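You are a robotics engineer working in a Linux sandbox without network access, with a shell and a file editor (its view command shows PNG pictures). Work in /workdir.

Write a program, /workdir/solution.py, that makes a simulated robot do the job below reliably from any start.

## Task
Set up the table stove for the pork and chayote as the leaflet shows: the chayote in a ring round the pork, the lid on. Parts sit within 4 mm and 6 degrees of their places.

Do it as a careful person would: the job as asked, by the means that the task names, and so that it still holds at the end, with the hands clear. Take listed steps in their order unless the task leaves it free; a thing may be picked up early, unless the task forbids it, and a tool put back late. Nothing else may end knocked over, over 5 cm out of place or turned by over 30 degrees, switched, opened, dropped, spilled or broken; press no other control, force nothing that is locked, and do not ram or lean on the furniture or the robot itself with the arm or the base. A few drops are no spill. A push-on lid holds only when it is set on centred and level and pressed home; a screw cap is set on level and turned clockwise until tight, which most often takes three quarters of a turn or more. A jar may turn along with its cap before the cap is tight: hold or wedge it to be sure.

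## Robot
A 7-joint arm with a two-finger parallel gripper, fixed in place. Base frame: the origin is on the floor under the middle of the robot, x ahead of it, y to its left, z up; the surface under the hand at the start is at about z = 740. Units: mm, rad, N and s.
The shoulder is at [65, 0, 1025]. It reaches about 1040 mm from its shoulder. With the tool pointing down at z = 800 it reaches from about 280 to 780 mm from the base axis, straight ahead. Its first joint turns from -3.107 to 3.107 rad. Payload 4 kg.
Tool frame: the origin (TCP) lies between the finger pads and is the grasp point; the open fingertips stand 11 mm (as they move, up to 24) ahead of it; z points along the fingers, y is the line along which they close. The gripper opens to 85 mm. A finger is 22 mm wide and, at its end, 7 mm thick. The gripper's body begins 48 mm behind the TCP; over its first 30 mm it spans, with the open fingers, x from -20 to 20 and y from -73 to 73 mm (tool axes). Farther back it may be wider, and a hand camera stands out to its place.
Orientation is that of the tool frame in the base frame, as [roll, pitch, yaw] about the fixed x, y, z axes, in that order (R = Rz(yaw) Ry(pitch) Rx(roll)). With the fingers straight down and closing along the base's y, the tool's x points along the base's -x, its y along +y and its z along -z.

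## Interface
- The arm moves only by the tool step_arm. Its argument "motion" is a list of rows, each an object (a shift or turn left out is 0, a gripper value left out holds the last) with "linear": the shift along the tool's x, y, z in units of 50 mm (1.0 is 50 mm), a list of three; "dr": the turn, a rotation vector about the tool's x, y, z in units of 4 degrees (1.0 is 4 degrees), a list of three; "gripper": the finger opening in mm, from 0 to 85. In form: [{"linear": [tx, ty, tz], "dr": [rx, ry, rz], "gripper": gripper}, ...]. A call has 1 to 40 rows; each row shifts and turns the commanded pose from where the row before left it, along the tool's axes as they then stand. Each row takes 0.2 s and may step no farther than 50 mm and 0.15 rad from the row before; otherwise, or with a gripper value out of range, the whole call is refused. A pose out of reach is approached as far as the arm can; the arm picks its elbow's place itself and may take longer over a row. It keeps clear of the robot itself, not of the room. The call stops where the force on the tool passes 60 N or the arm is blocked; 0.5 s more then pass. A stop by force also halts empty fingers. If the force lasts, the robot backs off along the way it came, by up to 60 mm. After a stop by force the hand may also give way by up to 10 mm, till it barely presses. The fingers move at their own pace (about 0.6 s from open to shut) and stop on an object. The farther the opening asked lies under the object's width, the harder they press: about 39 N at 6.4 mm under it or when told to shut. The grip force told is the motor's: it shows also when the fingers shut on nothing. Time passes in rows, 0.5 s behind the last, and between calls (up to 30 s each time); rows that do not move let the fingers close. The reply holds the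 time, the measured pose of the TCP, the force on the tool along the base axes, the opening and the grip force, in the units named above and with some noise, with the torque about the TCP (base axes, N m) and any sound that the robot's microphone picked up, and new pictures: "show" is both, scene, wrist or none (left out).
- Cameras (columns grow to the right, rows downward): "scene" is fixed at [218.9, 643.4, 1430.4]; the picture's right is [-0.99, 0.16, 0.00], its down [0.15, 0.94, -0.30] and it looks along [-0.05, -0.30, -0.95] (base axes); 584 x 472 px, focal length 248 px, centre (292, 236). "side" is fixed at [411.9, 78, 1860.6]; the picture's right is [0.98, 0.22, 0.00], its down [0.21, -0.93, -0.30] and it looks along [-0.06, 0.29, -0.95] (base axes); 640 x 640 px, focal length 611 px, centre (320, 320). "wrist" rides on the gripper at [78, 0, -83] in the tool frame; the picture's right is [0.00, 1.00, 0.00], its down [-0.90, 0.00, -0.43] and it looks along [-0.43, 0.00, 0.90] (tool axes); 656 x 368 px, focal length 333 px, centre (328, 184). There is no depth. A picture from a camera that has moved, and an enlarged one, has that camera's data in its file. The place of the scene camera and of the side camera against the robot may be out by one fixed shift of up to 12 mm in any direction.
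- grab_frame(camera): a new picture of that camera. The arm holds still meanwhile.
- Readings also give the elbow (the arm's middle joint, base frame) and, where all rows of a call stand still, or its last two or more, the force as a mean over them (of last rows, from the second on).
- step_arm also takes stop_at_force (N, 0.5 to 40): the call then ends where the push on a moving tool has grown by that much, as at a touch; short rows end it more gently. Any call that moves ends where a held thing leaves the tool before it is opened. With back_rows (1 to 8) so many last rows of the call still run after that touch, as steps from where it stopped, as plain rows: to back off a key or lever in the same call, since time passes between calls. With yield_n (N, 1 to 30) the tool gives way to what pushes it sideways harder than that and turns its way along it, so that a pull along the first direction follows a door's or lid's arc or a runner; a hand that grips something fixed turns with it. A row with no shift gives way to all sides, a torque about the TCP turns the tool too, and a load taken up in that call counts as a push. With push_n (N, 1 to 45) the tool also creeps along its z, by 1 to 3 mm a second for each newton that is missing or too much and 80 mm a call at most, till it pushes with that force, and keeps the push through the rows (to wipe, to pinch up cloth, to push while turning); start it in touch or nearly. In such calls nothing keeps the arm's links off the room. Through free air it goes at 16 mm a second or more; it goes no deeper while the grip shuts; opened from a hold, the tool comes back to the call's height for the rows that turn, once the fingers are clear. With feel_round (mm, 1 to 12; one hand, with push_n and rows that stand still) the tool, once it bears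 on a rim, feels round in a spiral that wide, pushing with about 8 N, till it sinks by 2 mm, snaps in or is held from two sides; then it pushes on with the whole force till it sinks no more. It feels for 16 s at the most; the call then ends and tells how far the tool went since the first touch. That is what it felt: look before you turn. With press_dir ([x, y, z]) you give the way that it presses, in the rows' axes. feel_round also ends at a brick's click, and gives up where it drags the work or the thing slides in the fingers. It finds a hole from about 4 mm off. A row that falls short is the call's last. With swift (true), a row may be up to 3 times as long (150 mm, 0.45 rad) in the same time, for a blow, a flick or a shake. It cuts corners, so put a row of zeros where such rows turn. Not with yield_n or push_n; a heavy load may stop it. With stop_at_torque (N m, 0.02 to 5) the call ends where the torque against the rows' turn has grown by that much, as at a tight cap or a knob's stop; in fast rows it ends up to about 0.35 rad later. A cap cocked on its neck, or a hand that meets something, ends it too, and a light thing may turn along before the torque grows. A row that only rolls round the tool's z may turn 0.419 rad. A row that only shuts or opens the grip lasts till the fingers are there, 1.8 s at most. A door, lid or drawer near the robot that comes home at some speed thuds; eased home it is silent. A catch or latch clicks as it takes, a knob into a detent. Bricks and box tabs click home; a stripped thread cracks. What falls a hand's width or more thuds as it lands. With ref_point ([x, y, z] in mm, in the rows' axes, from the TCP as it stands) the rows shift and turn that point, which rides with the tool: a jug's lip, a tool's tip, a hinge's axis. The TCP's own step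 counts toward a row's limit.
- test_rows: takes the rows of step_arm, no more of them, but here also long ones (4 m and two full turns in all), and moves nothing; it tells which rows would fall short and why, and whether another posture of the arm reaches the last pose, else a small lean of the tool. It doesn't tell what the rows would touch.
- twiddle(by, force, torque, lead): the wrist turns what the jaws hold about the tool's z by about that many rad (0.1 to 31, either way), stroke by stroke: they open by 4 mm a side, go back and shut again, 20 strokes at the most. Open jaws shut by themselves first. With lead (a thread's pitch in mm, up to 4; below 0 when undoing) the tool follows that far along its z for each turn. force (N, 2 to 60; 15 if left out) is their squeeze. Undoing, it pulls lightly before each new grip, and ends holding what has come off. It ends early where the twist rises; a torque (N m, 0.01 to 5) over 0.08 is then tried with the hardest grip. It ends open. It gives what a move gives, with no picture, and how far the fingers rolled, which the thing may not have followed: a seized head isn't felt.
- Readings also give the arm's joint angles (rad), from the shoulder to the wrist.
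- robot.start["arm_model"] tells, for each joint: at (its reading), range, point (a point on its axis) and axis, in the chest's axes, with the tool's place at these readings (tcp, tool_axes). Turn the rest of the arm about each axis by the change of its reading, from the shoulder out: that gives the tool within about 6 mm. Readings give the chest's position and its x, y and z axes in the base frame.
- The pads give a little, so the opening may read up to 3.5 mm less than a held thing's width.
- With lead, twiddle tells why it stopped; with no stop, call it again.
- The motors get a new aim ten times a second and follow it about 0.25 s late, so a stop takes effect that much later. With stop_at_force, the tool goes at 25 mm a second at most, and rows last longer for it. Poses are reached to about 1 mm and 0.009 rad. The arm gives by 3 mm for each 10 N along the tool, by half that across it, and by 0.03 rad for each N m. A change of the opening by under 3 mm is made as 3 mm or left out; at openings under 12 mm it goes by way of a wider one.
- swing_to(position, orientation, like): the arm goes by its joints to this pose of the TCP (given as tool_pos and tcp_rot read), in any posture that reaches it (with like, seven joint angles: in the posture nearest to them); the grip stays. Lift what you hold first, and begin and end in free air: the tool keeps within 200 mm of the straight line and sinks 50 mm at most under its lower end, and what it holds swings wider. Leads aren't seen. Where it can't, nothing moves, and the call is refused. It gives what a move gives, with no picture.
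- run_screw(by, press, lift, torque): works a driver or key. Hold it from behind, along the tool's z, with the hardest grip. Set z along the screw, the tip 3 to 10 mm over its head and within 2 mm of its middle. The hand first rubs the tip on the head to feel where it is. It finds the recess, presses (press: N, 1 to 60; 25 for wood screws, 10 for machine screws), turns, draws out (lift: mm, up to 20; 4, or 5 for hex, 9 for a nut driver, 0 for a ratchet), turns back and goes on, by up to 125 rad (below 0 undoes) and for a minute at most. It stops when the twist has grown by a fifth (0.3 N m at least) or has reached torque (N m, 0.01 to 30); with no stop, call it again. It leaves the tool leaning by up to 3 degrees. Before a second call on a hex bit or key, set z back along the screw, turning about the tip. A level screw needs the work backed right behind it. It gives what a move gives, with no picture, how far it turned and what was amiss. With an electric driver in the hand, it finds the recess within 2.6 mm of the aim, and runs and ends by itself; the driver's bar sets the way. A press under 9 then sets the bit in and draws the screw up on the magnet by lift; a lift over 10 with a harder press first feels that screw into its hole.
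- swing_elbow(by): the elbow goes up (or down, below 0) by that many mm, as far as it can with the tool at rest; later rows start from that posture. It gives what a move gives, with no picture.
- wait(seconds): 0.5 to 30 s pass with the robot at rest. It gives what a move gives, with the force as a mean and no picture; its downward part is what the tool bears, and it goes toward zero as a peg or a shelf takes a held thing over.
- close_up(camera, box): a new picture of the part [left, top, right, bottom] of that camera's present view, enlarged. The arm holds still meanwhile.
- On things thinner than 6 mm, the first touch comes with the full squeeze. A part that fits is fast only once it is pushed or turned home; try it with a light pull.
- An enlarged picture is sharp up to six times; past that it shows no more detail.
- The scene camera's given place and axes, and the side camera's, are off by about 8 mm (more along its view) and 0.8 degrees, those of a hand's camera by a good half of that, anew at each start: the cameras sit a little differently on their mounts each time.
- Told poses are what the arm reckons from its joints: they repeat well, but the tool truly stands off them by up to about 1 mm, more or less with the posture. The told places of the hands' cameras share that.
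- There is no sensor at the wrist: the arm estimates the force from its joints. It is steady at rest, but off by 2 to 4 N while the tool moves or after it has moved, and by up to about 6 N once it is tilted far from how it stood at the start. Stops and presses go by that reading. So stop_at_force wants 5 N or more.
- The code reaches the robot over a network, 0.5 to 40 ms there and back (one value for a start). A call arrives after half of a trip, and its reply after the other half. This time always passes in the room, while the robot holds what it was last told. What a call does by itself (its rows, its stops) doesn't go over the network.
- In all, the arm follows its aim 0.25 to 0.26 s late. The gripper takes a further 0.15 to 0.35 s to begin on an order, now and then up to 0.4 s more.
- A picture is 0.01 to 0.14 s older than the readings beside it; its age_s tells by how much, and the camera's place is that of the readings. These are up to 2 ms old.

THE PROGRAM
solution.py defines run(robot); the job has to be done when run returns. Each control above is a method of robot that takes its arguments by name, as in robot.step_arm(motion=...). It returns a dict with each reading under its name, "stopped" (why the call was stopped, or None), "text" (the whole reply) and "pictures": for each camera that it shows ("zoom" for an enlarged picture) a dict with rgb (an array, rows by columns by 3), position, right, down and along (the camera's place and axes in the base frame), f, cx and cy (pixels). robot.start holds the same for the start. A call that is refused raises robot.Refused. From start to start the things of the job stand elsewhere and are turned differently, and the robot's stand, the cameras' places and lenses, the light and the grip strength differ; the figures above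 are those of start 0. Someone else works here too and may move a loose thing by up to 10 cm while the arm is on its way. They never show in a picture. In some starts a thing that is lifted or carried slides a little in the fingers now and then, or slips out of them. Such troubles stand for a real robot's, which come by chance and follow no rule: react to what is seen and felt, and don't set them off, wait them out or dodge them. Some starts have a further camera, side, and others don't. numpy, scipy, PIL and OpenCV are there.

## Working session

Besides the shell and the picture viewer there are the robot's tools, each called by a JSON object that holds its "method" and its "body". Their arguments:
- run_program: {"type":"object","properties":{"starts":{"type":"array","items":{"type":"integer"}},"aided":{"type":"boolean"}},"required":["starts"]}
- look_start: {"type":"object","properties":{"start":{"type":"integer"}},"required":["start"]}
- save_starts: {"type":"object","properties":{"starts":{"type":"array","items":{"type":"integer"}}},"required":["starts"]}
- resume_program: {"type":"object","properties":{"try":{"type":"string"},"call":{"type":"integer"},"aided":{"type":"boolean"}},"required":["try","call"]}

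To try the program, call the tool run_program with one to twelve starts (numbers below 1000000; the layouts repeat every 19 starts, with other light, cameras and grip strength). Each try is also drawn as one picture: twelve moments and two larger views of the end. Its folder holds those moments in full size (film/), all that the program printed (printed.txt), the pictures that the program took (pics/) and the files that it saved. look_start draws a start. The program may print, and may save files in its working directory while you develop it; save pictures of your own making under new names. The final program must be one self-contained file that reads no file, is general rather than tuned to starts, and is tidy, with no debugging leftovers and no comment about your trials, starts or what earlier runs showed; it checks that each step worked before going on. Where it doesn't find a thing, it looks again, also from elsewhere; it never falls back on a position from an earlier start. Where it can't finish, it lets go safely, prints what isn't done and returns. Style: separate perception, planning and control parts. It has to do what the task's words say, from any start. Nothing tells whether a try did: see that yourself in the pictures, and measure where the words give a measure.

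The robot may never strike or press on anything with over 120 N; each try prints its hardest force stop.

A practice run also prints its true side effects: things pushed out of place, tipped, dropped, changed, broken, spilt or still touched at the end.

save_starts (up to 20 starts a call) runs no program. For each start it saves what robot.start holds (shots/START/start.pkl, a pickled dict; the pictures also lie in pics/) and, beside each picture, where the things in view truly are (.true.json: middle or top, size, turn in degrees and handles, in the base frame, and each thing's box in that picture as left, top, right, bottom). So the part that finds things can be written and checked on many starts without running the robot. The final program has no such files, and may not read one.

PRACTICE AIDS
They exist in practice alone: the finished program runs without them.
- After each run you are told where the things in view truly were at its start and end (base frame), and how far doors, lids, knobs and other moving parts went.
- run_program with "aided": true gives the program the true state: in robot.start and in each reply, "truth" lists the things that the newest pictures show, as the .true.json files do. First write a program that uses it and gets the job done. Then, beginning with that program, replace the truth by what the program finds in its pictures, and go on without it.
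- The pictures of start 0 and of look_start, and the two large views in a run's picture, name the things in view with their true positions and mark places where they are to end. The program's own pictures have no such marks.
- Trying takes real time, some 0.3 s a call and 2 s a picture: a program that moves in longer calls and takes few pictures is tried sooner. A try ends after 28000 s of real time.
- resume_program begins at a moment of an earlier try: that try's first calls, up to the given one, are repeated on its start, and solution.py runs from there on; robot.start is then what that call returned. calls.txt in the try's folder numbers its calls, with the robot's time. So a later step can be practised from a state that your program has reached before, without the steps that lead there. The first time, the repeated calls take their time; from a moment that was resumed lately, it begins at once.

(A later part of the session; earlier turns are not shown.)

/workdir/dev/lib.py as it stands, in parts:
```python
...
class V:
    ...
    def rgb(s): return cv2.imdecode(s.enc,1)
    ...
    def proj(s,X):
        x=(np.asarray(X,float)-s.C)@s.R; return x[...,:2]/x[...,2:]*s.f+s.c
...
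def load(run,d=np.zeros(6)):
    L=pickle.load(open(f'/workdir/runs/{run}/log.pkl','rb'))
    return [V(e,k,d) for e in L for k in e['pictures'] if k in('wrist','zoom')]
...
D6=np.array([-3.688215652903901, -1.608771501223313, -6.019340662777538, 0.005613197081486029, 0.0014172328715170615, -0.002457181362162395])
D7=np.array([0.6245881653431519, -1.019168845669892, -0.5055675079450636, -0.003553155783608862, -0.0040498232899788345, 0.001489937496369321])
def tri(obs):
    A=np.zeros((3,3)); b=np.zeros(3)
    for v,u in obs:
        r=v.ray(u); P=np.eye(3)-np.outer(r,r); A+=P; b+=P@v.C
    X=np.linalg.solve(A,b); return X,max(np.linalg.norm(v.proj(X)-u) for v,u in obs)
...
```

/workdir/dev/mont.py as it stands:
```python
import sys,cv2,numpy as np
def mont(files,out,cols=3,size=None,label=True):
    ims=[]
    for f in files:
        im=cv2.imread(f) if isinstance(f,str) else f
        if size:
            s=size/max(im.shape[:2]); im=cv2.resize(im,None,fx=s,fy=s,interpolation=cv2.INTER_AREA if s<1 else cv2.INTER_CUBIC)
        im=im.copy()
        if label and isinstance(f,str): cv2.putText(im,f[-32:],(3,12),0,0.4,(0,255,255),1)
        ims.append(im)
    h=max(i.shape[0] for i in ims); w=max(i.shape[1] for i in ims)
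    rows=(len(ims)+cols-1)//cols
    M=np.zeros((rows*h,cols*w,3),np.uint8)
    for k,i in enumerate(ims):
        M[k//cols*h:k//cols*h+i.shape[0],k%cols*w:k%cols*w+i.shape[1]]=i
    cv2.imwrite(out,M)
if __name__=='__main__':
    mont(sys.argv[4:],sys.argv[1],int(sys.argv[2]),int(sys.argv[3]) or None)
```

View /tmp/a.png

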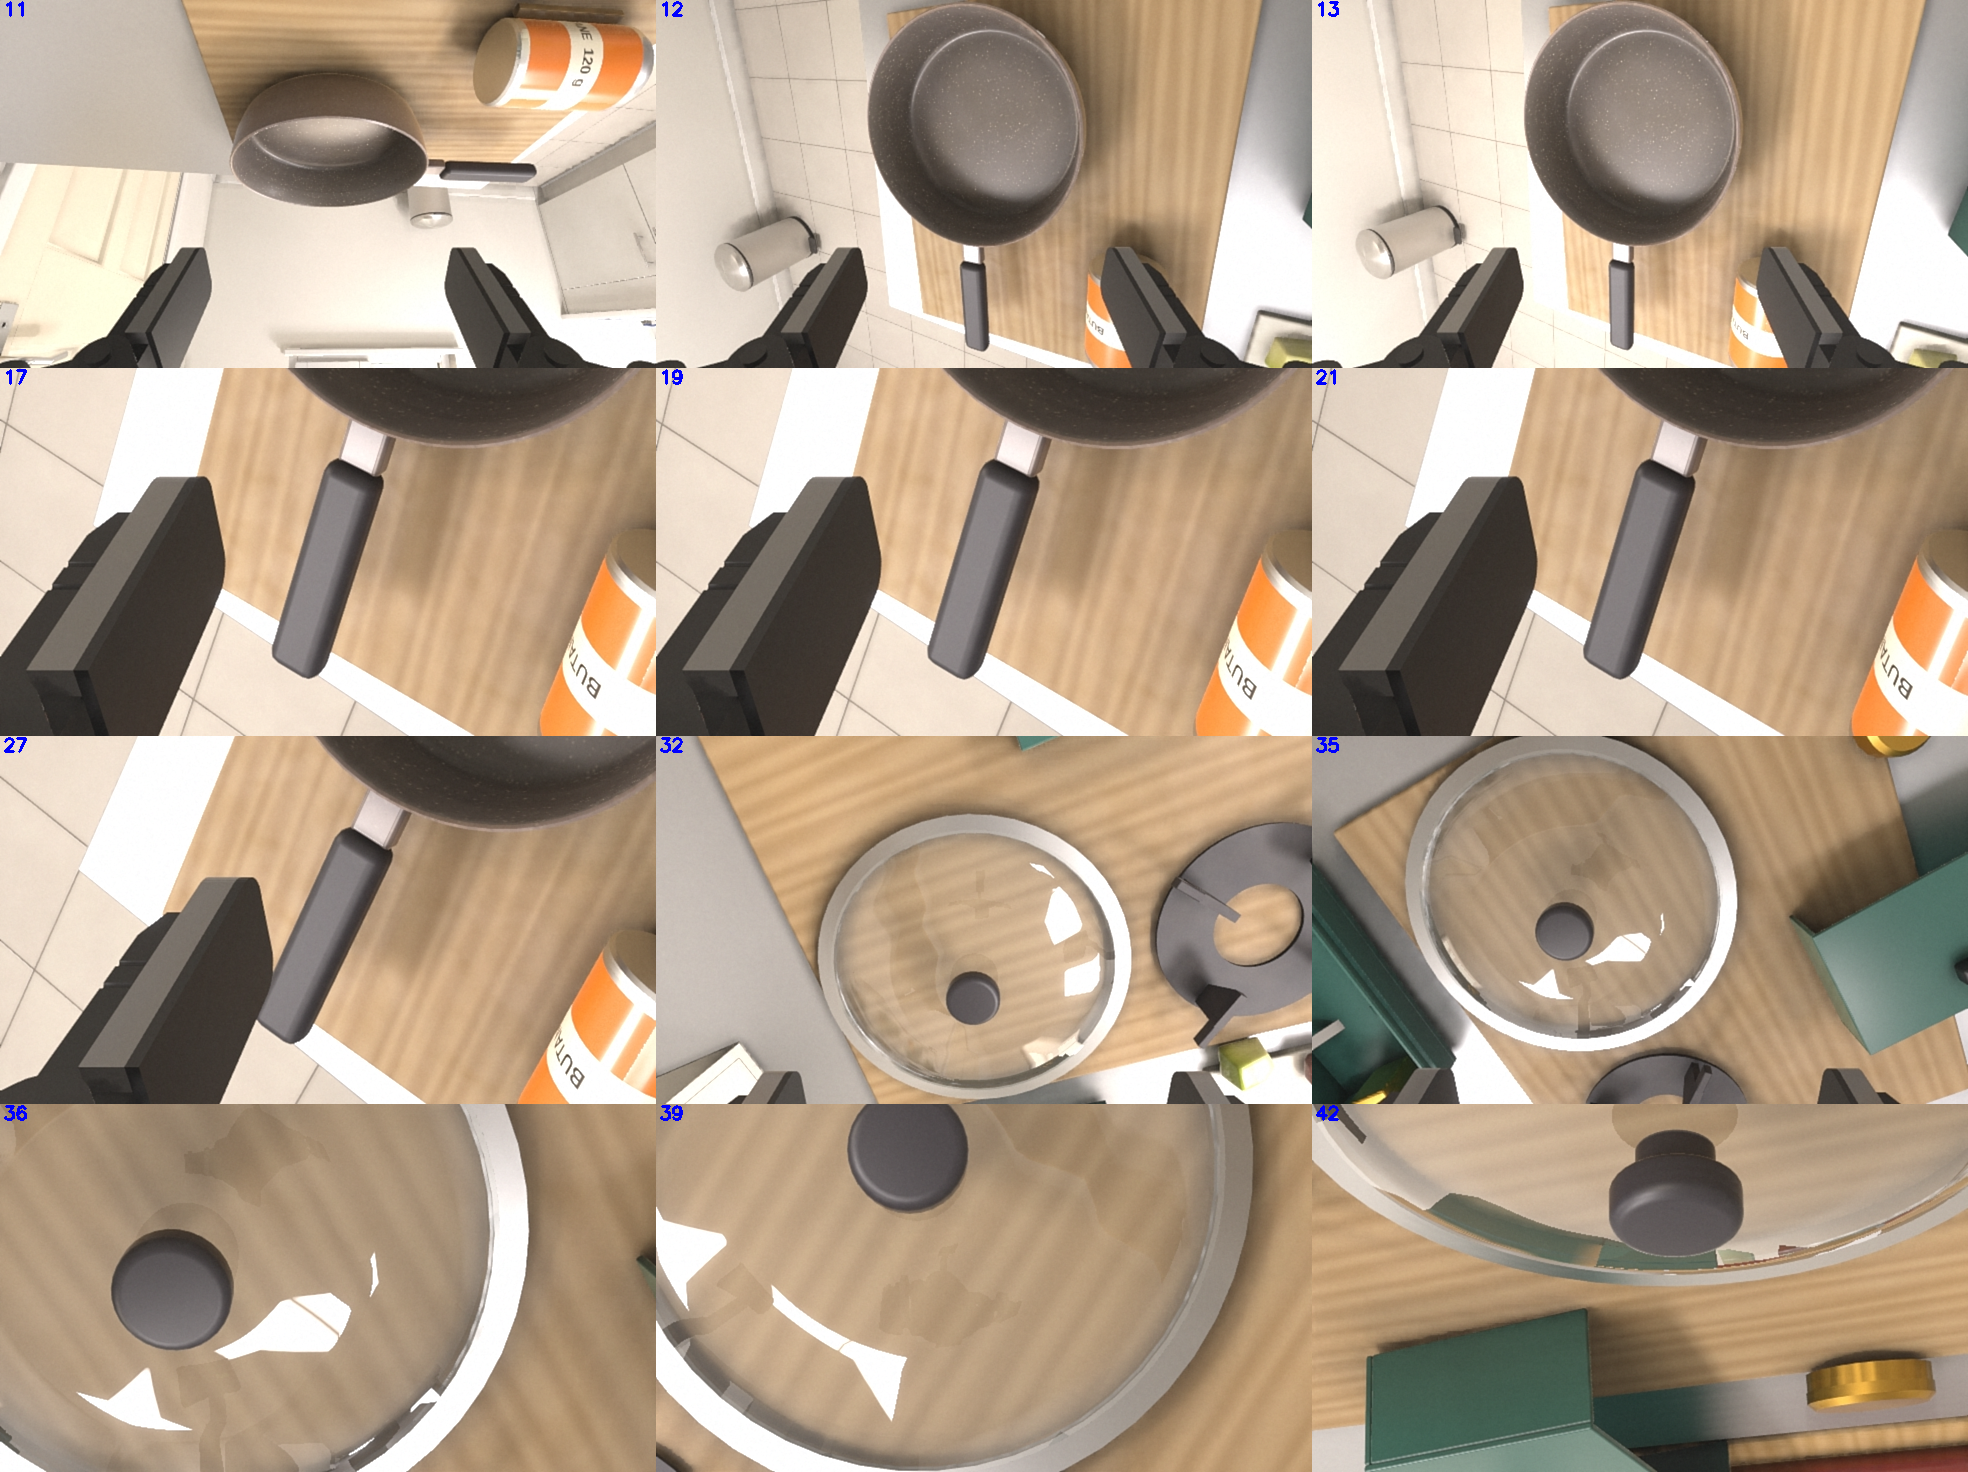

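```bash
cd /workdir/dev; grep -E "^(pan|handle|skip)" ../runs/007_start3/printed.txt | cut -c1-230; python3 - <<'E'
from lib import *
A=load('007_start3',D7)
for i in (12,16): print(A[i].e['text'])
E
grep -E "err" ../runs/006_start1/printed.txt | awk -F'err' '{split($2,a,"]"); gsub(/\[/,"",a[1]); n=split(a[1],b," "); m=0; for(i=1;i<=n;i++) if (b[i]*b[i]>m) m=b[i]*b[i]; if (m>9) print $0}' | cut -c1-230
```

```text
skip bay 1.8906304903063826 -25
pan go [568.  302.9 967. ] err [ 0.5 -0.2 -0.7] [ 0.1   0.08 -0.11] F [0.8, -1.3, -0.2] [0.17, -0.13, 0.22] gap 85.2 0.0 q [2.808, -0.883, 2.164, 1.386, 0.019, 0.979, -1.798] t 31.2
skip pan -51.93520430283644 -25
skip pan -31.93520430283644 0
pan go [ 499.6  489.3 1006.3] err [ 27.6 -70.1 -14.8] [ 17.07  24.37 -43.05] F [0.4, -2.3, -0.3] [0.26, -0.21, 0.26] gap 85.2 0.1 q [3.061, -1.002, 1.655, 1.398, 0.997, 1.14, -1.316] t 34.6
skip pan 48.06479569716356 0
pan go [ 552.7  478.1 1006.3] err [-25.6 -58.9 -14. ] [  3.05  32.01 -98.52] F [-0.8, -1.3, 0.3] [-0.01, -0.1, 0.13] gap 85.2 0.0 q [3.06, -1.007, 1.644, 1.398, 1.002, 1.143, -1.26] t 35.3
skip pan 128.06479569716356 0
skip pan 148.06479569716356 -25
pan go [318.1 458.7 967. ] err [192.3 -37.8  23.5] [-68.81 -53.04 150.87] F [1.0, -1.6, -1.6] [0.14, -0.03, 0.17] gap 85.2 0.0 q [3.061, -1.037, 1.555, 1.485, 1.147, 1.183, -1.112] t 37.0
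pan go [ 387.5  481.3 1002.8] err [121.6 -60.3 -12.5] [-51.38 -48.77 164.14] F [-0.1, -1.6, -1.7] [0.02, -0.16, 0.26] gap 85.2 0.1 q [3.063, -0.997, 1.606, 1.491, 1.105, 1.141, -1.059] t 37.7
skip pan 208.06479569716356 0
pan go [ 509.1  421.  1000. ] err [-0.5 -0.7  0.5] [-0.   -0.   -0.11] F [-0.4, -2.5, -2.2] [0.36, -0.14, 0.06] gap 85.2 0.1 q [3.061, -0.986, 1.593, 1.475, 1.089, 1.159, -1.051] t 38.7
handle go [478.8 416.9 971.9] err [30.8  2.8 28.6] [ 10.33 -56.34  48.92] F [-2.2, -2.2, -1.3] [0.32, -0.36, 0.0] gap 85.2 0.0 q [3.058, -1.0, 1.576, 1.47, 1.096, 1.173, -1.07] t 39.4
handle go [372.2 512.6 978.4] err [137.6 -92.8  22. ] [ 20.08 -17.64  39.18] F [-2.3, -2.1, -1.3] [0.32, -0.39, -0.01] gap 85.2 0.0 q [3.06, -1.0, 1.578, 1.47, 1.096, 1.171, -1.07] t 40.2
handle go [366.1 529.2 978.4] err [ 143.7 -109.4   22. ] [ 26.73  -0.61 -39.4 ] F [-2.3, -2.1, -1.2] [0.31, -0.39, -0.01] gap 85.2 0.0 q [3.06, -1.0, 1.578, 1.47, 1.096, 1.171, -1.07] t 41.0
handle go [385.2 472.4 971. ] err [123.4 -52.   29.7] [  2.39  22.11 -93.85] F [-1.6, -2.2, -1.3] [0.43, -0.36, -0.2] gap 85.2 0.2 q [3.058, -1.005, 1.571, 1.466, 1.093, 1.178, -1.042] t 41.8
handle go [212.6 570.8 971.9] err [ 295.3 -149.9   28.6] [  67.35   25.66 -130.18] F [-1.4, -2.4, -0.5] [0.24, -0.34, 0.07] gap 85.2 0.1 q [3.06, -0.99, 1.593, 1.468, 1.075, 1.161, -1.026] t 42.5
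handle go [260.8 460.6 985. ] err [240.2 -40.3  16.6] [-46.34 -53.76 159.61] F [0.1, -1.7, 0.3] [0.05, 0.01, 0.26] gap 85.2 0.1 q [3.061, -1.012, 1.539, 1.496, 1.138, 1.197, -0.972] t 43.5
handle go [ 501.   420.3 1000. ] err [ 0.   0.5 -0.6] [0.1  0.05 0.04] F [-0.7, -2.5, 0.5] [0.1, -0.15, 0.26] gap 85.2 0.0 q [3.061, -1.014, 1.543, 1.499, 1.14, 1.194, -0.976] t 44.5
t: 34.6
tool_pos: [527.2, 419.2, 991.5]
tcp_rot: [-2.7, -0.11, -0.04]
ft_force: [0.4, -2.3, -0.3]
ft_torque: [0.26, -0.21, 0.26]
finger_gap: 85.2
gripper_force: 0.1
joint angles: [3.061, -1.002, 1.655, 1.398, 0.997, 1.14, -1.316]
elbow: [410.8, -15.9, 1257.0]
out of reach, approached as far as the arm can: row 13 (row 13: joint 1 at its end (1 is at the shoulder); short by 6.0 mm and 0.07 rad)
joints allow a turn about the tool's z of: [1.745, -4.363]
chest position: [-0.0, 0.1, 1024.8]
chest axes: [[1.0, 0.0, 0.0], [0.0, 1.0, 0.0], [0.0, 0.0, 1.0]]
t: 39.4
tool_pos: [509.6, 419.7, 1000.5]
tcp_rot: [-2.787, -0.295, 0.293]
ft_force: [-2.2, -2.2, -1.3]
ft_torque: [0.32, -0.36, 0.0]
finger_gap: 85.2
gripper_force: 0.0
joint angles: [3.058, -1.0, 1.576, 1.47, 1.096, 1.173, -1.07]
elbow: [410.0, -17.3, 1258.1]
out of reach, approached as far as the arm can: row 1 (row 1: joint 1 at its end (1 is at the shoulder); short by 4.0 mm and 0.105 rad)
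joints allow a turn about the tool's z of: [1.92, -4.014]
chest position: [-0.0, 0.1, 1024.8]
chest axes: [[1.0, 0.0, 0.0], [0.0, 1.0, 0.0], [0.0, 0.0, 1.0]]
```

```bash
cd /workdir/dev
cat > core.py <<'E'
import cv2
import numpy as np
from scipy.spatial import ConvexHull
from scipy.spatial.transform import Rotation

def pose(shift=(0, 0, 0), turn=(0, 0, 0)):
    T = np.eye(4)
    T[:3, :3] = Rotation.from_rotvec(turn).as_matrix()
    T[:3, 3] = shift
    return T
def flat(x, y, z, yaw=0.0):
    return pose((x, y, z), (0, 0, np.radians(yaw)))
def apply(T, points):
    return np.asarray(points, float) @ T[:3, :3].T + T[:3, 3]
inv = np.linalg.inv
def box(x0, x1, y0, y1, z0, z1):
    return np.array([(x, y, z) for x in (x0, x1) for y in (y0, y1) for z in (z0, z1)], float)
def soft_box(x0, x1, y0, y1, z0, z1, r):
    return np.vstack([box(x0, x1, y0 + r, y1 - r, z0 + r, z1 - r), box(x0 + r, x1 - r, y0, y1, z0 + r, z1 - r), box(x0 + r, x1 - r, y0 + r, y1 - r, z0, z1)])
def circle(r, z, x=0.0, n=48):
    a = np.arange(n) * 2 * np.pi / n
    return np.c_[x + r * np.cos(a), r * np.sin(a), np.full(n, z)]
def lathe(profile, x=0.0, n=32):
    return np.vstack([circle(r, z, x, n) for r, z in profile])

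class Shape:
    def __init__(self, solids, loops=(), step=5.0, screens=None):
        self.verts = np.vstack(list(solids) + list(loops))
        edges, first = [], 0
        for points in solids:
            hull = ConvexHull(points)
            for i, others in enumerate(hull.neighbors):
                for j in others[others > i]:
                    n1, n2 = hull.equations[i, :3], hull.equations[j, :3]
                    if n1 @ n2 < 0.9999:
                        a, b = np.intersect1d(hull.simplices[i], hull.simplices[j])
                        edges.append((first + a, first + b, n1, n2))
            first += len(points)
        for points in loops:
            n = len(points)
            edges += [(first + i, first + (i + 1) % n, np.zeros(3), np.zeros(3)) for i in range(n if n > 2 else 1)]
            first += n
        rows = []
        for a, b, n1, n2 in edges:
            length = np.linalg.norm(self.verts[b] - self.verts[a])
            n = max(1, round(length / step))
            rows += [(a, b, (k + 0.5) / n, 1 / n, *n1, *n2) for k in range(n)]
        rows = np.array(rows)
        self.a, self.b, self.s = rows[:, 0].astype(int), rows[:, 1].astype(int), rows[:, 2:3]
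        self.points = self.verts[self.a] * (1 - self.s) + self.verts[self.b] * self.s
        self.spans = (self.verts[self.b] - self.verts[self.a]) * rows[:, 3:4]
        self.n1, self.n2 = rows[:, 4:7], rows[:, 7:10]
        self.planes = [np.unique(ConvexHull(p).equations.round(5), axis=0) for p in (solids if screens is None else screens)]
    def hides(self, points, eye, margin=-0.4):
        hidden = np.zeros(len(points), bool)
        for planes in self.planes:
            at_point = points @ planes[:, :3].T + planes[:, 3] - margin
            at_eye = planes[:, :3] @ eye + planes[:, 3] - margin
            slope = at_point - at_eye
            t = at_point / np.where(abs(slope) < 1e-9, 1e-9, slope)
            enter = np.where(slope >= 0, t, 0).max(1, initial=0)
            leave = np.where(slope < 0, t, 1).min(1, initial=1)
            hidden |= enter < leave
        return hidden
    def contour(self, eye):
        sight = eye - self.points
        k = np.flatnonzero((sight * self.n1).sum(1) * (sight * self.n2).sum(1) <= 0)
        return k[~self.hides(self.points[k], eye)]
E
cat > measure.py <<'E'
from lib import *
from core import *
def feat(v,wl=0.6):
    if not hasattr(v,'_f'):
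        v._f=cv2.GaussianBlur(cv2.cvtColor(v.rgb.astype('f4')/255,cv2.COLOR_RGB2Lab),(0,0),0.7)
    return v._f*np.float32([wl,1,1])
FING=Shape([box(-12,12,41,75,-60,13),box(-12,12,-75,-41,-60,13)])
def match(v,sh,T,rng,wl,keep=None):
    k=sh.contour(apply(inv(T),v.C))
    if keep is not None: k=k[keep(sh.points[k])]
    X=apply(T,sh.points[k]); u=v.proj(X)
    Tt=np.eye(4); Tt[:3,:3]=v.e['R']; Tt[:3,3]=v.e['p']
    ok=(u>4).all(1)&(u<[652,364]).all(1)&~FING.hides(apply(inv(Tt),X),apply(inv(Tt),v.C),2)&((X-v.C)@v.R[:,2]>30)
    k,X,u=k[ok],X[ok],u[ok]
    if len(k)<5: return None
    t=v.proj(X+sh.spans[k]@T[:3,:3].T)-u; L=np.linalg.norm(t,axis=1); t/=L[:,None]+1e-9; n=np.c_[-t[:,1],t[:,0]]
    sc=v.f/np.linalg.norm(X-v.C,axis=1).mean(); r=max(2.0,rng*sc); s=np.arange(-int(2*r*2),int(2*r*2)+1)*0.5
    F=feat(v,wl)
    pr=sum(cv2.remap(F,(u[:,None]+n[:,None]*s[None,:,None]+t[:,None]*o).astype('f4'),None,1,borderMode=cv2.BORDER_REPLICATE) for o in(-1.5,0,1.5))/3
    g=np.linalg.norm(pr[:,2:]-pr[:,:-2],axis=2); s=s[1:-1]
    pk=(g[:,1:-1]>=g[:,2:])&(g[:,1:-1]>g[:,:-2])
    sco=pk*np.sqrt(g[:,1:-1])*np.exp(-.5*(s[1:-1]/r)**2); j=sco.argmax(1)+1; i=np.arange(len(j))
    off=s[j]+0.25*(g[i,j-1]-g[i,j+1])/np.minimum(g[i,j-1]-2*g[i,j]+g[i,j+1],-1e-6)*(sco.max(1)>0)
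    w=np.minimum(g[i,j]/4,1)*(sco.max(1)>0)*np.sqrt(np.minimum(L/sc/4,1))
    return k,u+n*off[:,None],n,w,sc
def measure(make,th,sets,rngs=(4,3,2,1,0.7,0.5),wl=0.6,dof=(0,1,5),keep=None,prior=0.02):
    th=np.array(th,float); Ts=[T for T,_ in sets]; nd=len(dof)
    for rng in rngs:
        so,lo,kw=make(th); sh=Shape(so,lo,**kw)
        M=[(q,v,match(v,sh,Ts[q],rng,wl,keep)) for q,(_,vs) in enumerate(sets) for v in vs]; M=[m for m in M if m[2] is not None]
        def upd(x):
            out=[]
            for q,T in enumerate(Ts):
                d=np.zeros(6); d[list(dof)]=x[len(th)+q*nd:len(th)+q*nd+nd]; out.append(T@pose(d[:3],d[3:]/50))
            return out
        def res(x):
            so,lo,_=make(th+x[:len(th)]); Vv=np.vstack(list(so)+list(lo)); P=Vv[sh.a]*(1-sh.s)+Vv[sh.b]*sh.s; T2=upd(x)
            return np.concatenate([((v.proj(apply(T2[q],P[k]))-u)*n).sum(1)*w/sc for q,v,(k,u,n,w,sc) in M]+[x*prior*np.r_[np.ones(len(th))*10,np.ones(len(x)-len(th))]])
        r=least_squares(res,np.zeros(len(th)+nd*len(Ts)),loss='cauchy',f_scale=max(.25,rng/3),max_nfev=15)
        Ts=upd(r.x); th=th+r.x[:len(th)]
    print('med',np.median(abs(r.fun)).round(3),'th',th.round(1).tolist())
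    for T in Ts: print('  ',T[:3,3],Rot.from_matrix(T[:3,:3]).as_euler('xyz',degrees=True))
    so,lo,kw=make(th); return th,Ts,Shape(so,lo,**kw)
def draw(v,sh,T,size=480):
    k=sh.contour(apply(inv(T),v.C)); u=v.proj(apply(T,sh.points[k])); uu=np.clip(u,0,[656,368]); lo=uu.min(0)-8; hi=uu.max(0)+8; s=size/(hi-lo).max()
    im=cv2.warpAffine(v.bgr,np.array([[s,0,-lo[0]*s],[0,s,-lo[1]*s]]),(size,size),flags=cv2.INTER_CUBIC)
    for p in (u-lo)*s:
        if abs(p).max()<5000: cv2.circle(im,(int(round(p[0])),int(round(p[1]))),1,(0,0,255),-1)
    return im
E
cat > m1.py <<'E'
from measure import *
A=load('006_start1',D6); B=load('007_start3',D7)
def G(S,tag,kind): return [v for v in S if v.tag==tag and v.kind==kind]
def rect(x0,x1,y0,y1,z): return np.array([[x0,y0,z],[x1,y0,z],[x1,y1,z],[x0,y1,z]],float)
ims=[]
def stove(t):
    h,w,zb,x1,zw,rw,rp,zp,bx0,bx1,by0,by1,bz,sy,sz,zf=t
    return [box(-50-w,-50+w,-w,w,zb,h),box(30,x1,-w,w,zb,zw)],[rect(-50-w,-50+w,-w,w,h),circle(rw,h,-50,72),circle(rp,zp,-50,24),rect(bx0,bx1,by0,by1,bz),np.array([[80,sy,sz],[112,sy,sz]])],dict(screens=[box(-50-w,-50+w,-w,w,zb,h),box(30,x1,-w,w,zb,28)])
th,Ts,sh=measure(stove,[82,92.5,5,142.5,32,73,14,88,80,112,-83,-71,56,68,29,70],[(flat(551,230,740,-89),A[:10]),(flat(575,111,740,-90),B[:11])])
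ims+=[draw(A[i],sh,Ts[0]) for i in (2,8)]
def cover(t):
    wx,wy,h,x0,x1,hy,hz,r=t
    return [box(-wx,wx,-wy,wy,0,h),soft_box(x0,x1,-hy,hy,h-1,hz,r)],[rect(-wx,wx,-wy,wy,h)],{}
th,Ts,sh=measure(cover,[49,92.5,50,12,26,25,64,2],[(flat(418,-306,750,101),G(A,'cover0','zoom'))],keep=lambda P:~((P[:,0]<-45)&(P[:,2]<2)))
ims+=[draw(A[i],sh,Ts[0]) for i in (150,160)]
def sup(t):
    ro,ri,zr,w,r0,r1,zt,zb,b0,b1,c1=t
    arm=[box(r0,r1,-w,w,zb,zt),np.array([(r,y,z) for y in(-w,w) for r,z in((b0,zr),(b1,zr),(c1,zb+1),(r0,zb+1))])]
    return [apply(flat(0,0,0,45+90*k),a) for k in range(4) for a in arm]+[lathe([(ro,0),(ro,zr)],n=64)],[circle(ri,zr)],dict(step=3)
th,Ts,sh=measure(sup,[71,31,3,2.5,38,88,42,34,44,64,66],[(flat(361,-65,750,-90),G(A,'support0','zoom'))],wl=1)
ims+=[draw(A[i],sh,Ts[0]) for i in (103,115)]
def bur(t): return [lathe([(t[0],0),(t[1],t[2]),(t[1],t[3]),(t[4],t[5])])],[circle(t[4],t[5],n=32)],{}
th,Ts,sh=measure(bur,[26,27.5,11,13,24.5,16],[(flat(609,-289,750),G(A,'burner0','zoom'))],dof=(0,1),rngs=(2,1,1,.5,.5))
ims+=[draw(A[i],sh,Ts[0]) for i in (128,)]
X=pose(turn=(-np.pi/2,0,0))
def can(t):
    R,y1,y0,r2,y2,r3,y3,rc,yc,rs,ys,o0,o1,w0,w1=t
    return [apply(X,lathe(p)) for p in([(R,y1),(R,y0),(r2,y2),(r3,y3)],[(rc,y3),(rc,yc)],[(rs,yc),(rs,ys)])],[apply(X,circle(R,y,n=32)) for y in (o0,o1,w0,w1)],{}
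th,Ts,sh=measure(can,[33,65.5,-32,27,-43,16,-50,16,-55,2.5,-65.5,-28,59,6,26],[(flat(352,468,783,-90),G(A,'gas0','zoom'))],dof=(0,2,5),rngs=(4,4,3,2,1,.7,.5))
ims+=[draw(A[i],sh,Ts[0]) for i in (15,19,27)]
def pan(t):
    R,h,r1,z1,r0,hw,y0,y1,hz0,hz1,r,nw,nz0,nz1=t
    hs=[soft_box(-hw,hw,y0,y1,hz0,hz1,r),box(-nw,nw,y1,-108,nz0,nz1)]
    return [lathe([(r0,0),(r1,z1),(R,h)],n=64)]+hs,[circle(R,h,n=64)],{}
th,Ts,sh=measure(pan,[110,62,100,14,90,13,-245,-132,42,60,3,10,45,57],[(flat(470,616,750,-90)@flat(0,67.5,0),[A[i] for i in (0,10,11,12,14,16,18,20,26,28)]),(flat(469,525,750,-86)@flat(0,67.5,0),[B[i] for i in (11,12,17,9,10)])],wl=1)
ims+=[draw(A[11],sh,Ts[0])]+[draw(B[i],sh,Ts[1]) for i in (11,12)]
def lid(t):
    R,z,ri,zi,rk,k0,k1,c=t
    return [lathe([(rk-c,k0),(rk,k0+c),(rk,k1-c),(rk-c,k1)])],[circle(R,z,n=64),circle(ri,zi,n=64)],{}
k,_=tri([(B[36],(172,185)),(B[39],(252,46)),(B[42],(364,100))]); print(k)
k2,_=tri([(A[119],(655-308,367-197)),(A[120],(655-312,367-204))]); print(k2)
th,Ts,sh=measure(lid,[107,4,97,6,17,k[2]-756,k[2]-744,2],[(flat(*k[:2],750),G(B,'lid','zoom')+G(B,'knob','zoom')),(flat(*k2[:2],750),G(A,'lid0','wrist'))],dof=(0,1))
ims+=[draw(B[i],sh,Ts[0]) for i in (41,35,42)]
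mont(ims,'/tmp/a.png',4)
E
python3 m1.py
```

```text
med 0.264 th [81.1, 91.9, 6.5, 141.7, 33.5, 72.3, 14.2, 86.4, 80.1, 112.0, -83.7, -69.9, 56.7, 68.7, 28.4, 70.0]
   [551.7  228.42 740.  ] [  0.     0.   -89.41]
   [574.24 112.19 740.  ] [  0.     0.   -90.32]
med 0.14 th [48.7, 92.2, 49.4, 12.1, 25.6, 24.8, 64.9, 3.0]
   [ 418.57 -306.85  750.  ] [  0.     0.   101.13]
med 0.098 th [70.9, 30.3, 5.6, 2.9, 40.1, 85.6, 41.5, 32.9, 51.3, 67.9, 67.9]
   [361.6  -66.08 750.  ] [  0.     0.   -89.99]
med 0.078 th [26.8, 27.5, 13.6, 12.6, 24.6, 15.9]
   [ 609.62 -289.96  750.  ] [0. 0. 0.]
med 0.101 th [33.3, 64.0, -31.3, 27.8, -41.8, 16.5, -48.8, 16.0, -54.0, 2.8, -64.5, -26.8, 57.9, 3.3, 27.7]
   [352.   466.6  782.75] [  0.     0.   -90.37]
med 0.427 th [109.0, 61.0, 101.4, 9.2, 91.5, 13.2, -243.2, -133.4, 44.2, 60.7, 3.9, 10.7, 44.7, 53.6]
   [537.98 613.57 750.  ] [  0.     0.   -90.63]
   [535.1  530.64 750.  ] [  0.     0.   -86.32]
[ 555.15 -176.88  794.12]
[561.48 -88.74 794.54]
med 0.172 th [100.6, 10.6, 100.6, 10.6, 17.6, 37.8, 51.7, 2.5]
   [ 554.9  -177.04  750.  ] [0. 0. 0.]
   [562.54 -89.07 750.  ] [0. 0. 0.]
```

View /tmp/a.png

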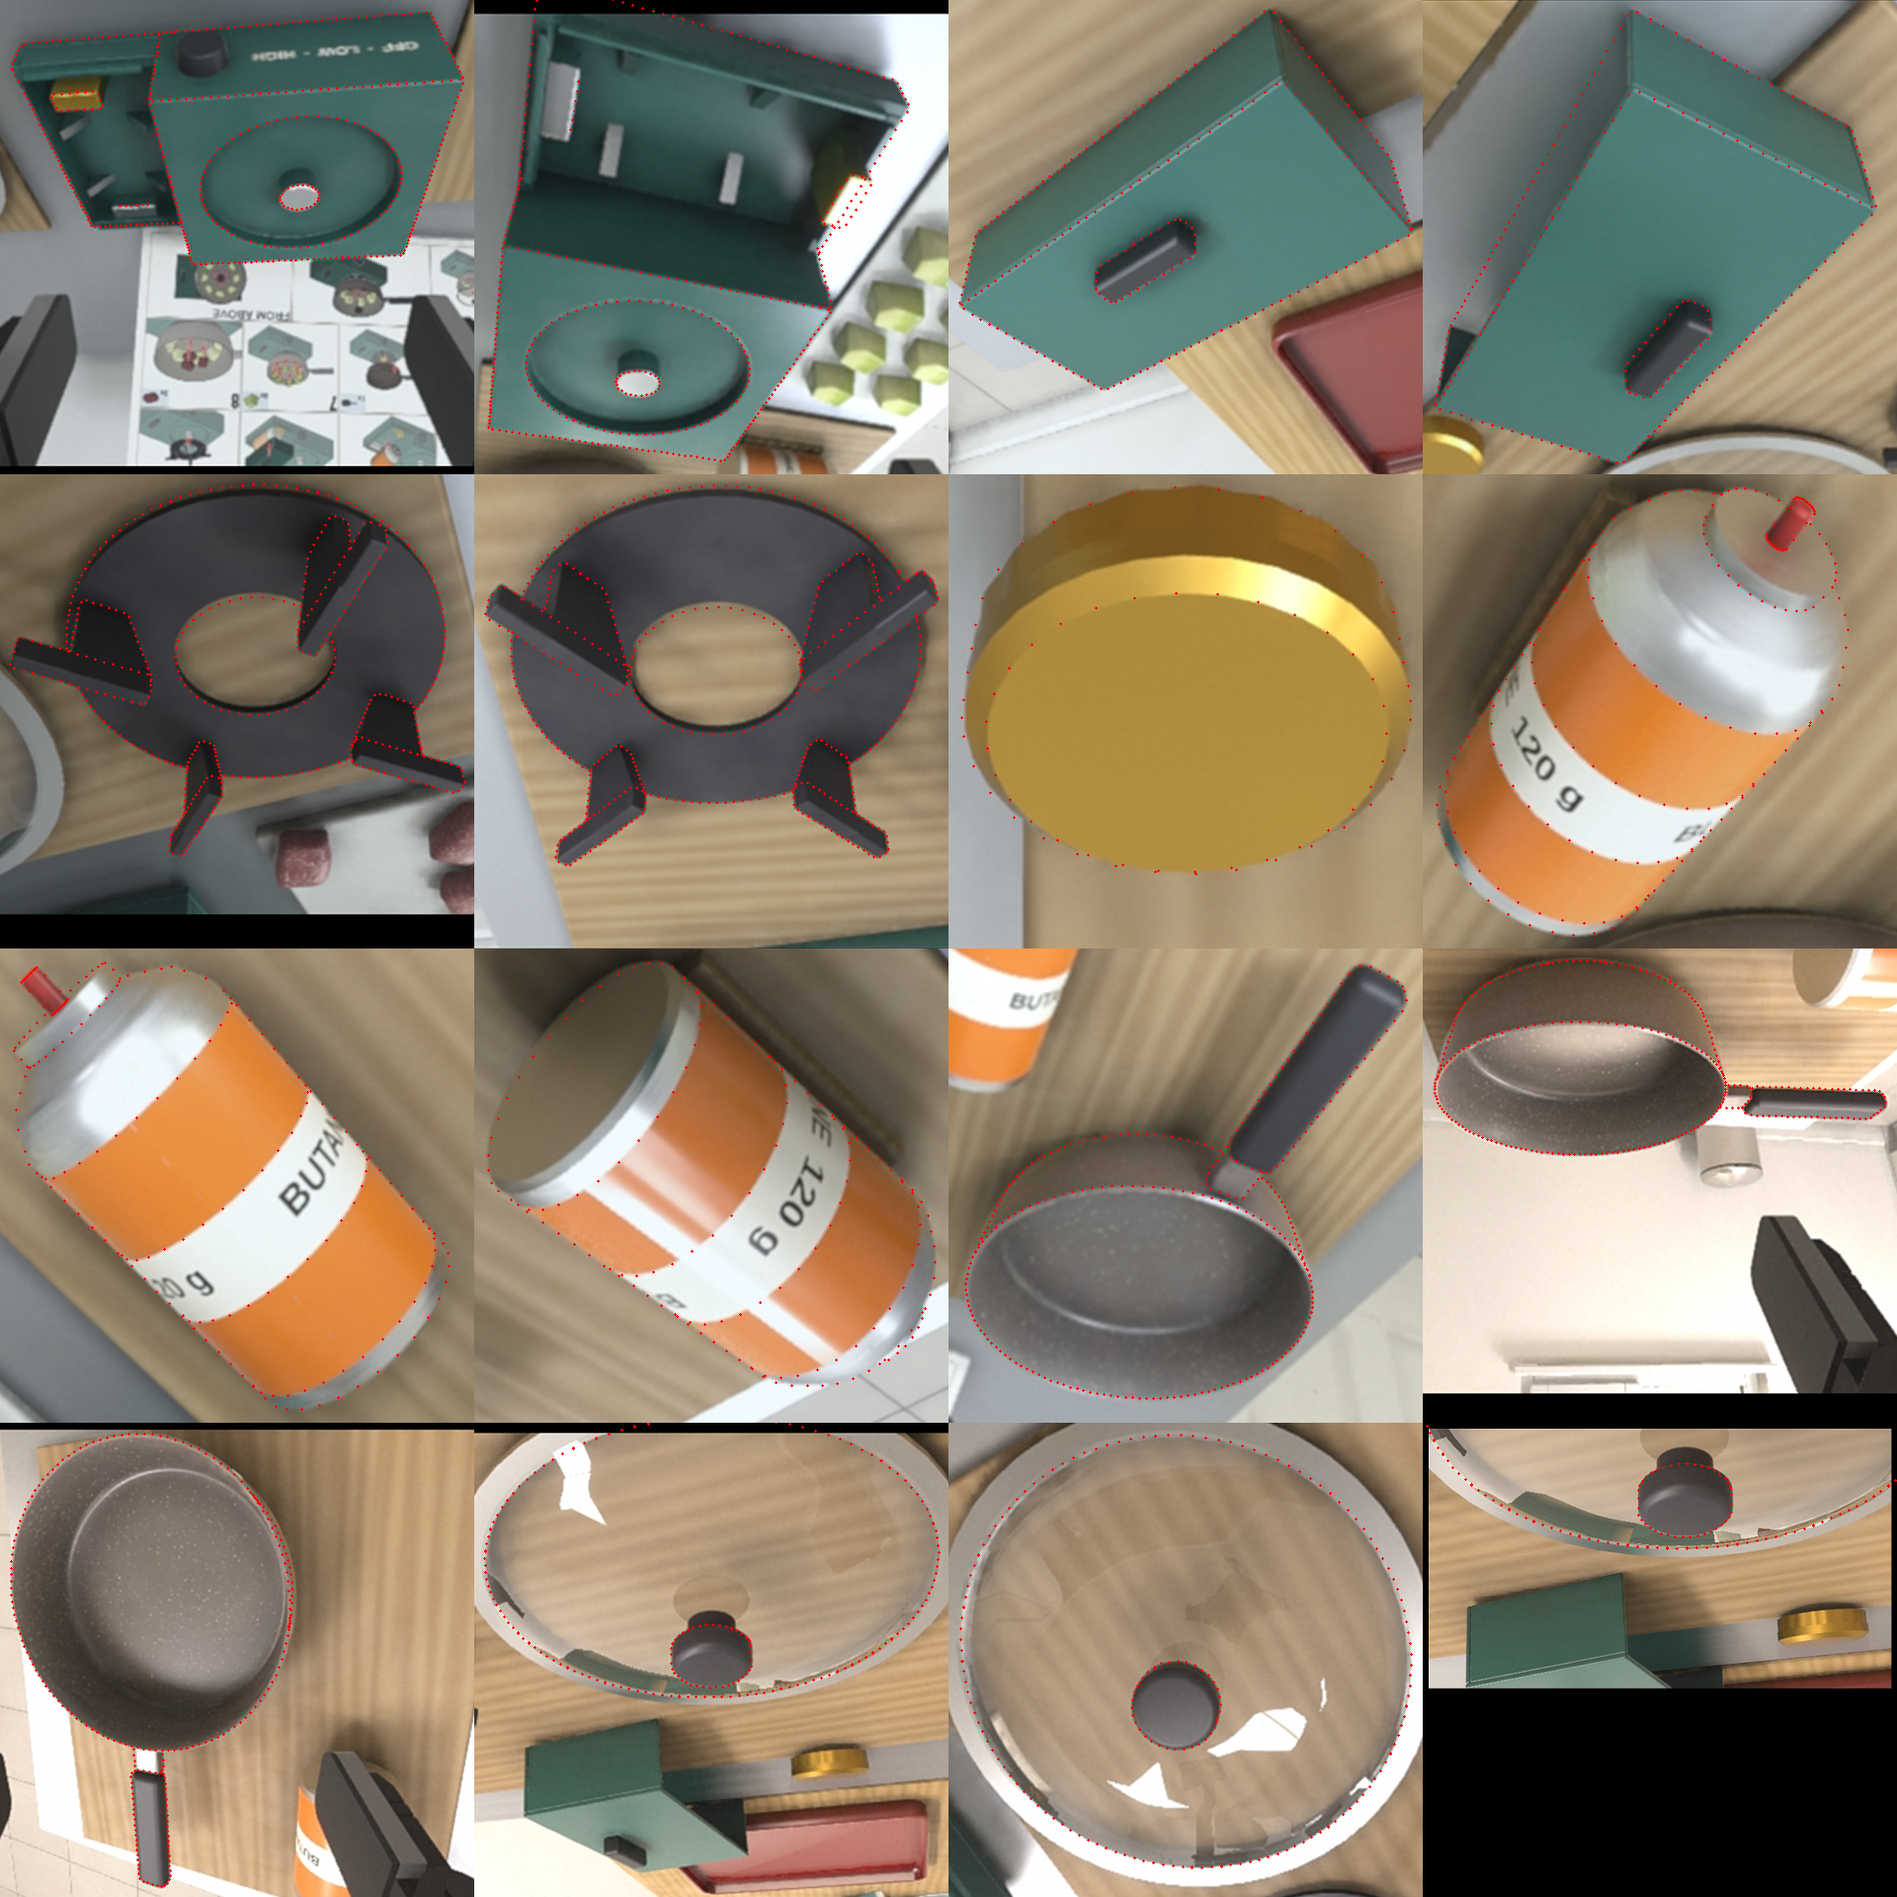

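```bash
cd /workdir/dev; cat >> lib.py <<'E'
def debias(S):
    b=np.mean([v.C0-v.e['p']-v.e['R']@[76.9,0,-82.9] for v in S if v.kind=='wrist'],0); print('bias',b)
    for v in S: v.C0=v.C0-b; v.C=v.C-b
    return S
E
cat > m2.py <<'E'
from measure import *
A=debias(load('006_start1',D6)); B=debias(load('007_start3',D7))
def G(S,tag,kind): return [v for v in S if v.tag==tag and v.kind==kind]
ims=[]
X=pose(turn=(-np.pi/2,0,0))
def can(t):
    R,y1,y0,r2,y2,r3,y3,rc,yc,rs,ys,o0,o1,w0,w1,yd=t
    return [apply(X,lathe(p)) for p in([(R-.5,y1),(R,o1),(R,y0),(r2,y2),(r3,y3)],[(rc,yd),(rc,yc)],[(rs,yc),(rs,ys)])],[apply(X,circle(R,y,n=32)) for y in (o0,o1,w0,w1)],{}
th,Ts,sh=measure(can,[33,65.5,-28,29,-38,17,-47,16,-53,2.5,-65.5,-27,58,3,28,-49],[(flat(352,468,783,-90),G(A,'gas0','zoom'))],dof=(0,2,5),rngs=(2,1.5,1,1,.7,.5))
ims+=[draw(A[i],sh,Ts[0]) for i in (19,)]
def lid(t):
    R,z,ri,zi,rk,k0,k1,c=t
    return [lathe([(rk-c,k0),(rk,k0+c),(rk,k1-c),(rk-c,k1)])],[circle(R,z,n=64),circle(ri,zi,n=64)],{}
th,Ts,sh=measure(lid,[112,8,100.6,10.6,17.6,37.8,51.7,2.5],[(flat(556,-178,750),G(B,'lid','zoom')+G(B,'knob','zoom')),(flat(562.3,-88,750),G(A,'lid0','wrist'))],dof=(0,1),rngs=(3,2,1,1,.7))
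ims+=[draw(B[i],sh,Ts[0]) for i in (41,)]
ang=np.arange(90)*np.pi/45; N=np.c_[np.cos(ang),np.sin(ang)]
def sil(v,c,kind):
    lab=feat(v,1); s=(lab[...,2]*.7-lab[...,1]*.7)/(lab[...,0]+16) if kind=='c' else lab[...,1]/(lab[...,0]+16)
    m=(s>(0.13 if kind=='c' else 0.13)).astype('u1'); m=cv2.morphologyEx(m,cv2.MORPH_OPEN,np.ones((3,3)))
    n,l=cv2.connectedComponents(m); u=v.proj(c).astype(int); P=np.argwhere(l==l[u[1],u[0]])[:,::-1]
    return (P@N.T).max(0)+0.3
def fitshape(V0,sets,kind,reg,r0):
    O=[(q,v,sil(v,T[:3,3],kind)) for q,(T,vs) in enumerate(sets) for v in vs]
    def res(x):
        Vv=x[:-4].reshape(-1,3); Ts=[sets[0][0]@flat(*x[-4:-2],0,x[-2]),sets[1][0]@flat(*-x[-4:-2],0,-x[-2])]; out=[]
        for q,v,h in O:
            sc=v.f/np.linalg.norm(v.C-Ts[q][:3,3]); out.append(((v.proj(apply(Ts[q],Vv))@N.T).max(0)-h)/sc+x[-1]*(r0>0))
        return np.concatenate(out+[reg*(Vv-V0).ravel()])
    x=np.r_[V0.ravel(),0,0,0,r0]
    for fs in (2,.5,.25): r=least_squares(res,x,loss='cauchy',f_scale=fs,max_nfev=25); x=r.x
    print(np.median(abs(r.fun)),x[-4:]); Vv=x[:-4].reshape(-1,3); Vv=Vv[np.sort(ConvexHull(Vv).vertices)]; print(Vv.round(1).tolist(),Vv.min(0),Vv.max(0))
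    return Vv,[sets[0][0]@flat(*x[-4:-2],0,x[-2]),sets[1][0]@flat(*-x[-4:-2],0,-x[-2])]
C0=np.array([[-20,-14,-14],[21,-16,-14],[15,14,-14],[-16,16,-14],[-14,-10,14],[6,-11,14],[15,-4,14],[12,10,14],[-12,11,14.]])
Vc,Ts=fitshape(C0,[(flat(376,328,764),G(A,'chayote0','zoom')),(flat(376,181,764),G(A,'chayote6','zoom'))],'c',.05,0)
sh=Shape([Vc],step=1.5); ims+=[draw(A[i],sh,Ts[0]) for i in (33,41)]+[draw(A[55],sh,Ts[1])]
print(np.unique(ConvexHull(Vc).equations.round(2),axis=0))
P0=np.vstack([soft_box(-18,18,-13.5,13.5,-8.5,8.5,4),[[0,14,0],[0,-14,0],[0,0,8.5],[18.5,0,0],[-18.5,0,0]]])
Vp,Ts=fitshape(P0,[(flat(307,78,758.5,46),G(A,'pork0','zoom')),(flat(312,132,758.5),G(A,'pork1','zoom'))],'p',.1,0)
sh=Shape([Vp],step=1.5); ims+=[draw(A[71],sh,Ts[0])]+[draw(A[93],sh,Ts[1])]
np.savez('food.npz',c=Vc,p=Vp)
im=cv2.imread('above.png')
def ov(Vv,r,th,yaw,col):
    P=apply(flat(r*np.cos(np.radians(th)),r*np.sin(np.radians(th)),0,yaw),Vv)[:,:2]*[2.92,-2.92]+[670,501]
    cv2.polylines(im,[np.round(P[ConvexHull(P).vertices]*16).astype('i4')],True,col,1,cv2.LINE_AA,4)
for th in range(0,360,45): ov(Vc,67.5,th,th+90,(0,0,255))
for th in (90,210,330): ov(Vp,26.7,th,th+90,(0,255,0))
cv2.imwrite('/tmp/b.png',cv2.resize(im[240:760,410:930],None,fx=2,fy=2,interpolation=cv2.INTER_CUBIC))
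mont(ims,'/tmp/a.png',4,360)
E
python3 m2.py
```

```text
bias [ 0.27 -1.   -0.34]
bias [-1.01  0.97 -0.46]
med 0.105 th [33.3, 65.2, -31.6, 27.8, -42.1, 16.4, -49.1, 16.0, -54.2, 2.8, -64.7, -27.0, 57.6, 3.0, 27.5, -49.0]
   [352.   467.6  783.05] [  0.     0.   -90.38]
med 0.171 th [112.1, 10.4, 100.6, 11.1, 17.6, 38.3, 52.2, 2.5]
   [ 555.89 -177.91  750.  ] [0. 0. 0.]
   [562.18 -88.11 750.  ] [0. 0. 0.]
0.18669640088575143 [    -0.08     -0.31     -0.07 -25135.91]
[[-19.0, -13.3, -13.2], [20.1, -15.4, -13.5], [14.1, 12.2, -14.1], [-14.8, 15.0, -12.8], [-13.8, -11.0, 12.3], [5.7, -12.5, 9.3], [15.7, -4.6, 6.8], [12.8, 9.3, 6.2], [-10.8, 10.3, 10.7]] [-19.02 -15.45 -14.13] [20.06 15.04 12.31]
[[ -0.97   0.14   0.18 -14.16]
 [ -0.97   0.15   0.19 -14.13]
 [ -0.06  -0.99   0.1  -13.05]
 [ -0.05  -0.99   0.09 -13.03]
 [ -0.04   0.02  -1.   -13.76]
 [ -0.01  -0.03  -1.   -13.71]
 [  0.08   0.98   0.18 -11.25]
 [  0.1    0.98   0.15 -11.39]
 [  0.16   0.05   0.99  -9.4 ]
 [  0.19   0.08   0.98  -9.23]
 [  0.62  -0.63   0.47 -15.81]
 [  0.97   0.21   0.09 -15.03]
 [  0.97   0.21   0.1  -15.03]]
0.1167415389639633 [ 0.    0.13 -0.42 42.73]
[[-17.3, -8.1, 0.0], [-16.9, -8.6, 5.1], [-17.0, 10.1, -5.6], [-18.1, 9.5, 3.2], [17.0, -8.4, -3.7], [18.0, -10.1, 5.1], [15.0, 10.3, -1.4], [16.2, 8.3, 5.3], [-11.4, -11.3, -7.1], [-14.2, -12.0, 3.6], [-14.5, 10.9, -5.6], [-9.4, 13.2, 4.5], [12.0, -11.6, -8.2], [16.8, -11.6, 5.5], [10.2, 12.4, -4.9], [10.8, 12.9, 4.5], [-15.0, -10.3, -6.6], [-10.2, -10.1, 8.5], [-13.5, 9.9, -7.9], [-12.8, 8.9, 7.1], [15.5, -9.9, -5.7], [12.3, -9.9, 8.6], [13.2, 9.4, -8.4], [15.0, 10.9, 3.7], [1.2, 14.1, 1.6], [2.0, -14.2, 3.1], [0.0, -0.0, 8.5], [17.5, 2.8, 3.4], [-18.5, 1.5, -0.2]] [-18.53 -14.15  -8.45] [18.04 14.1   8.58]
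```

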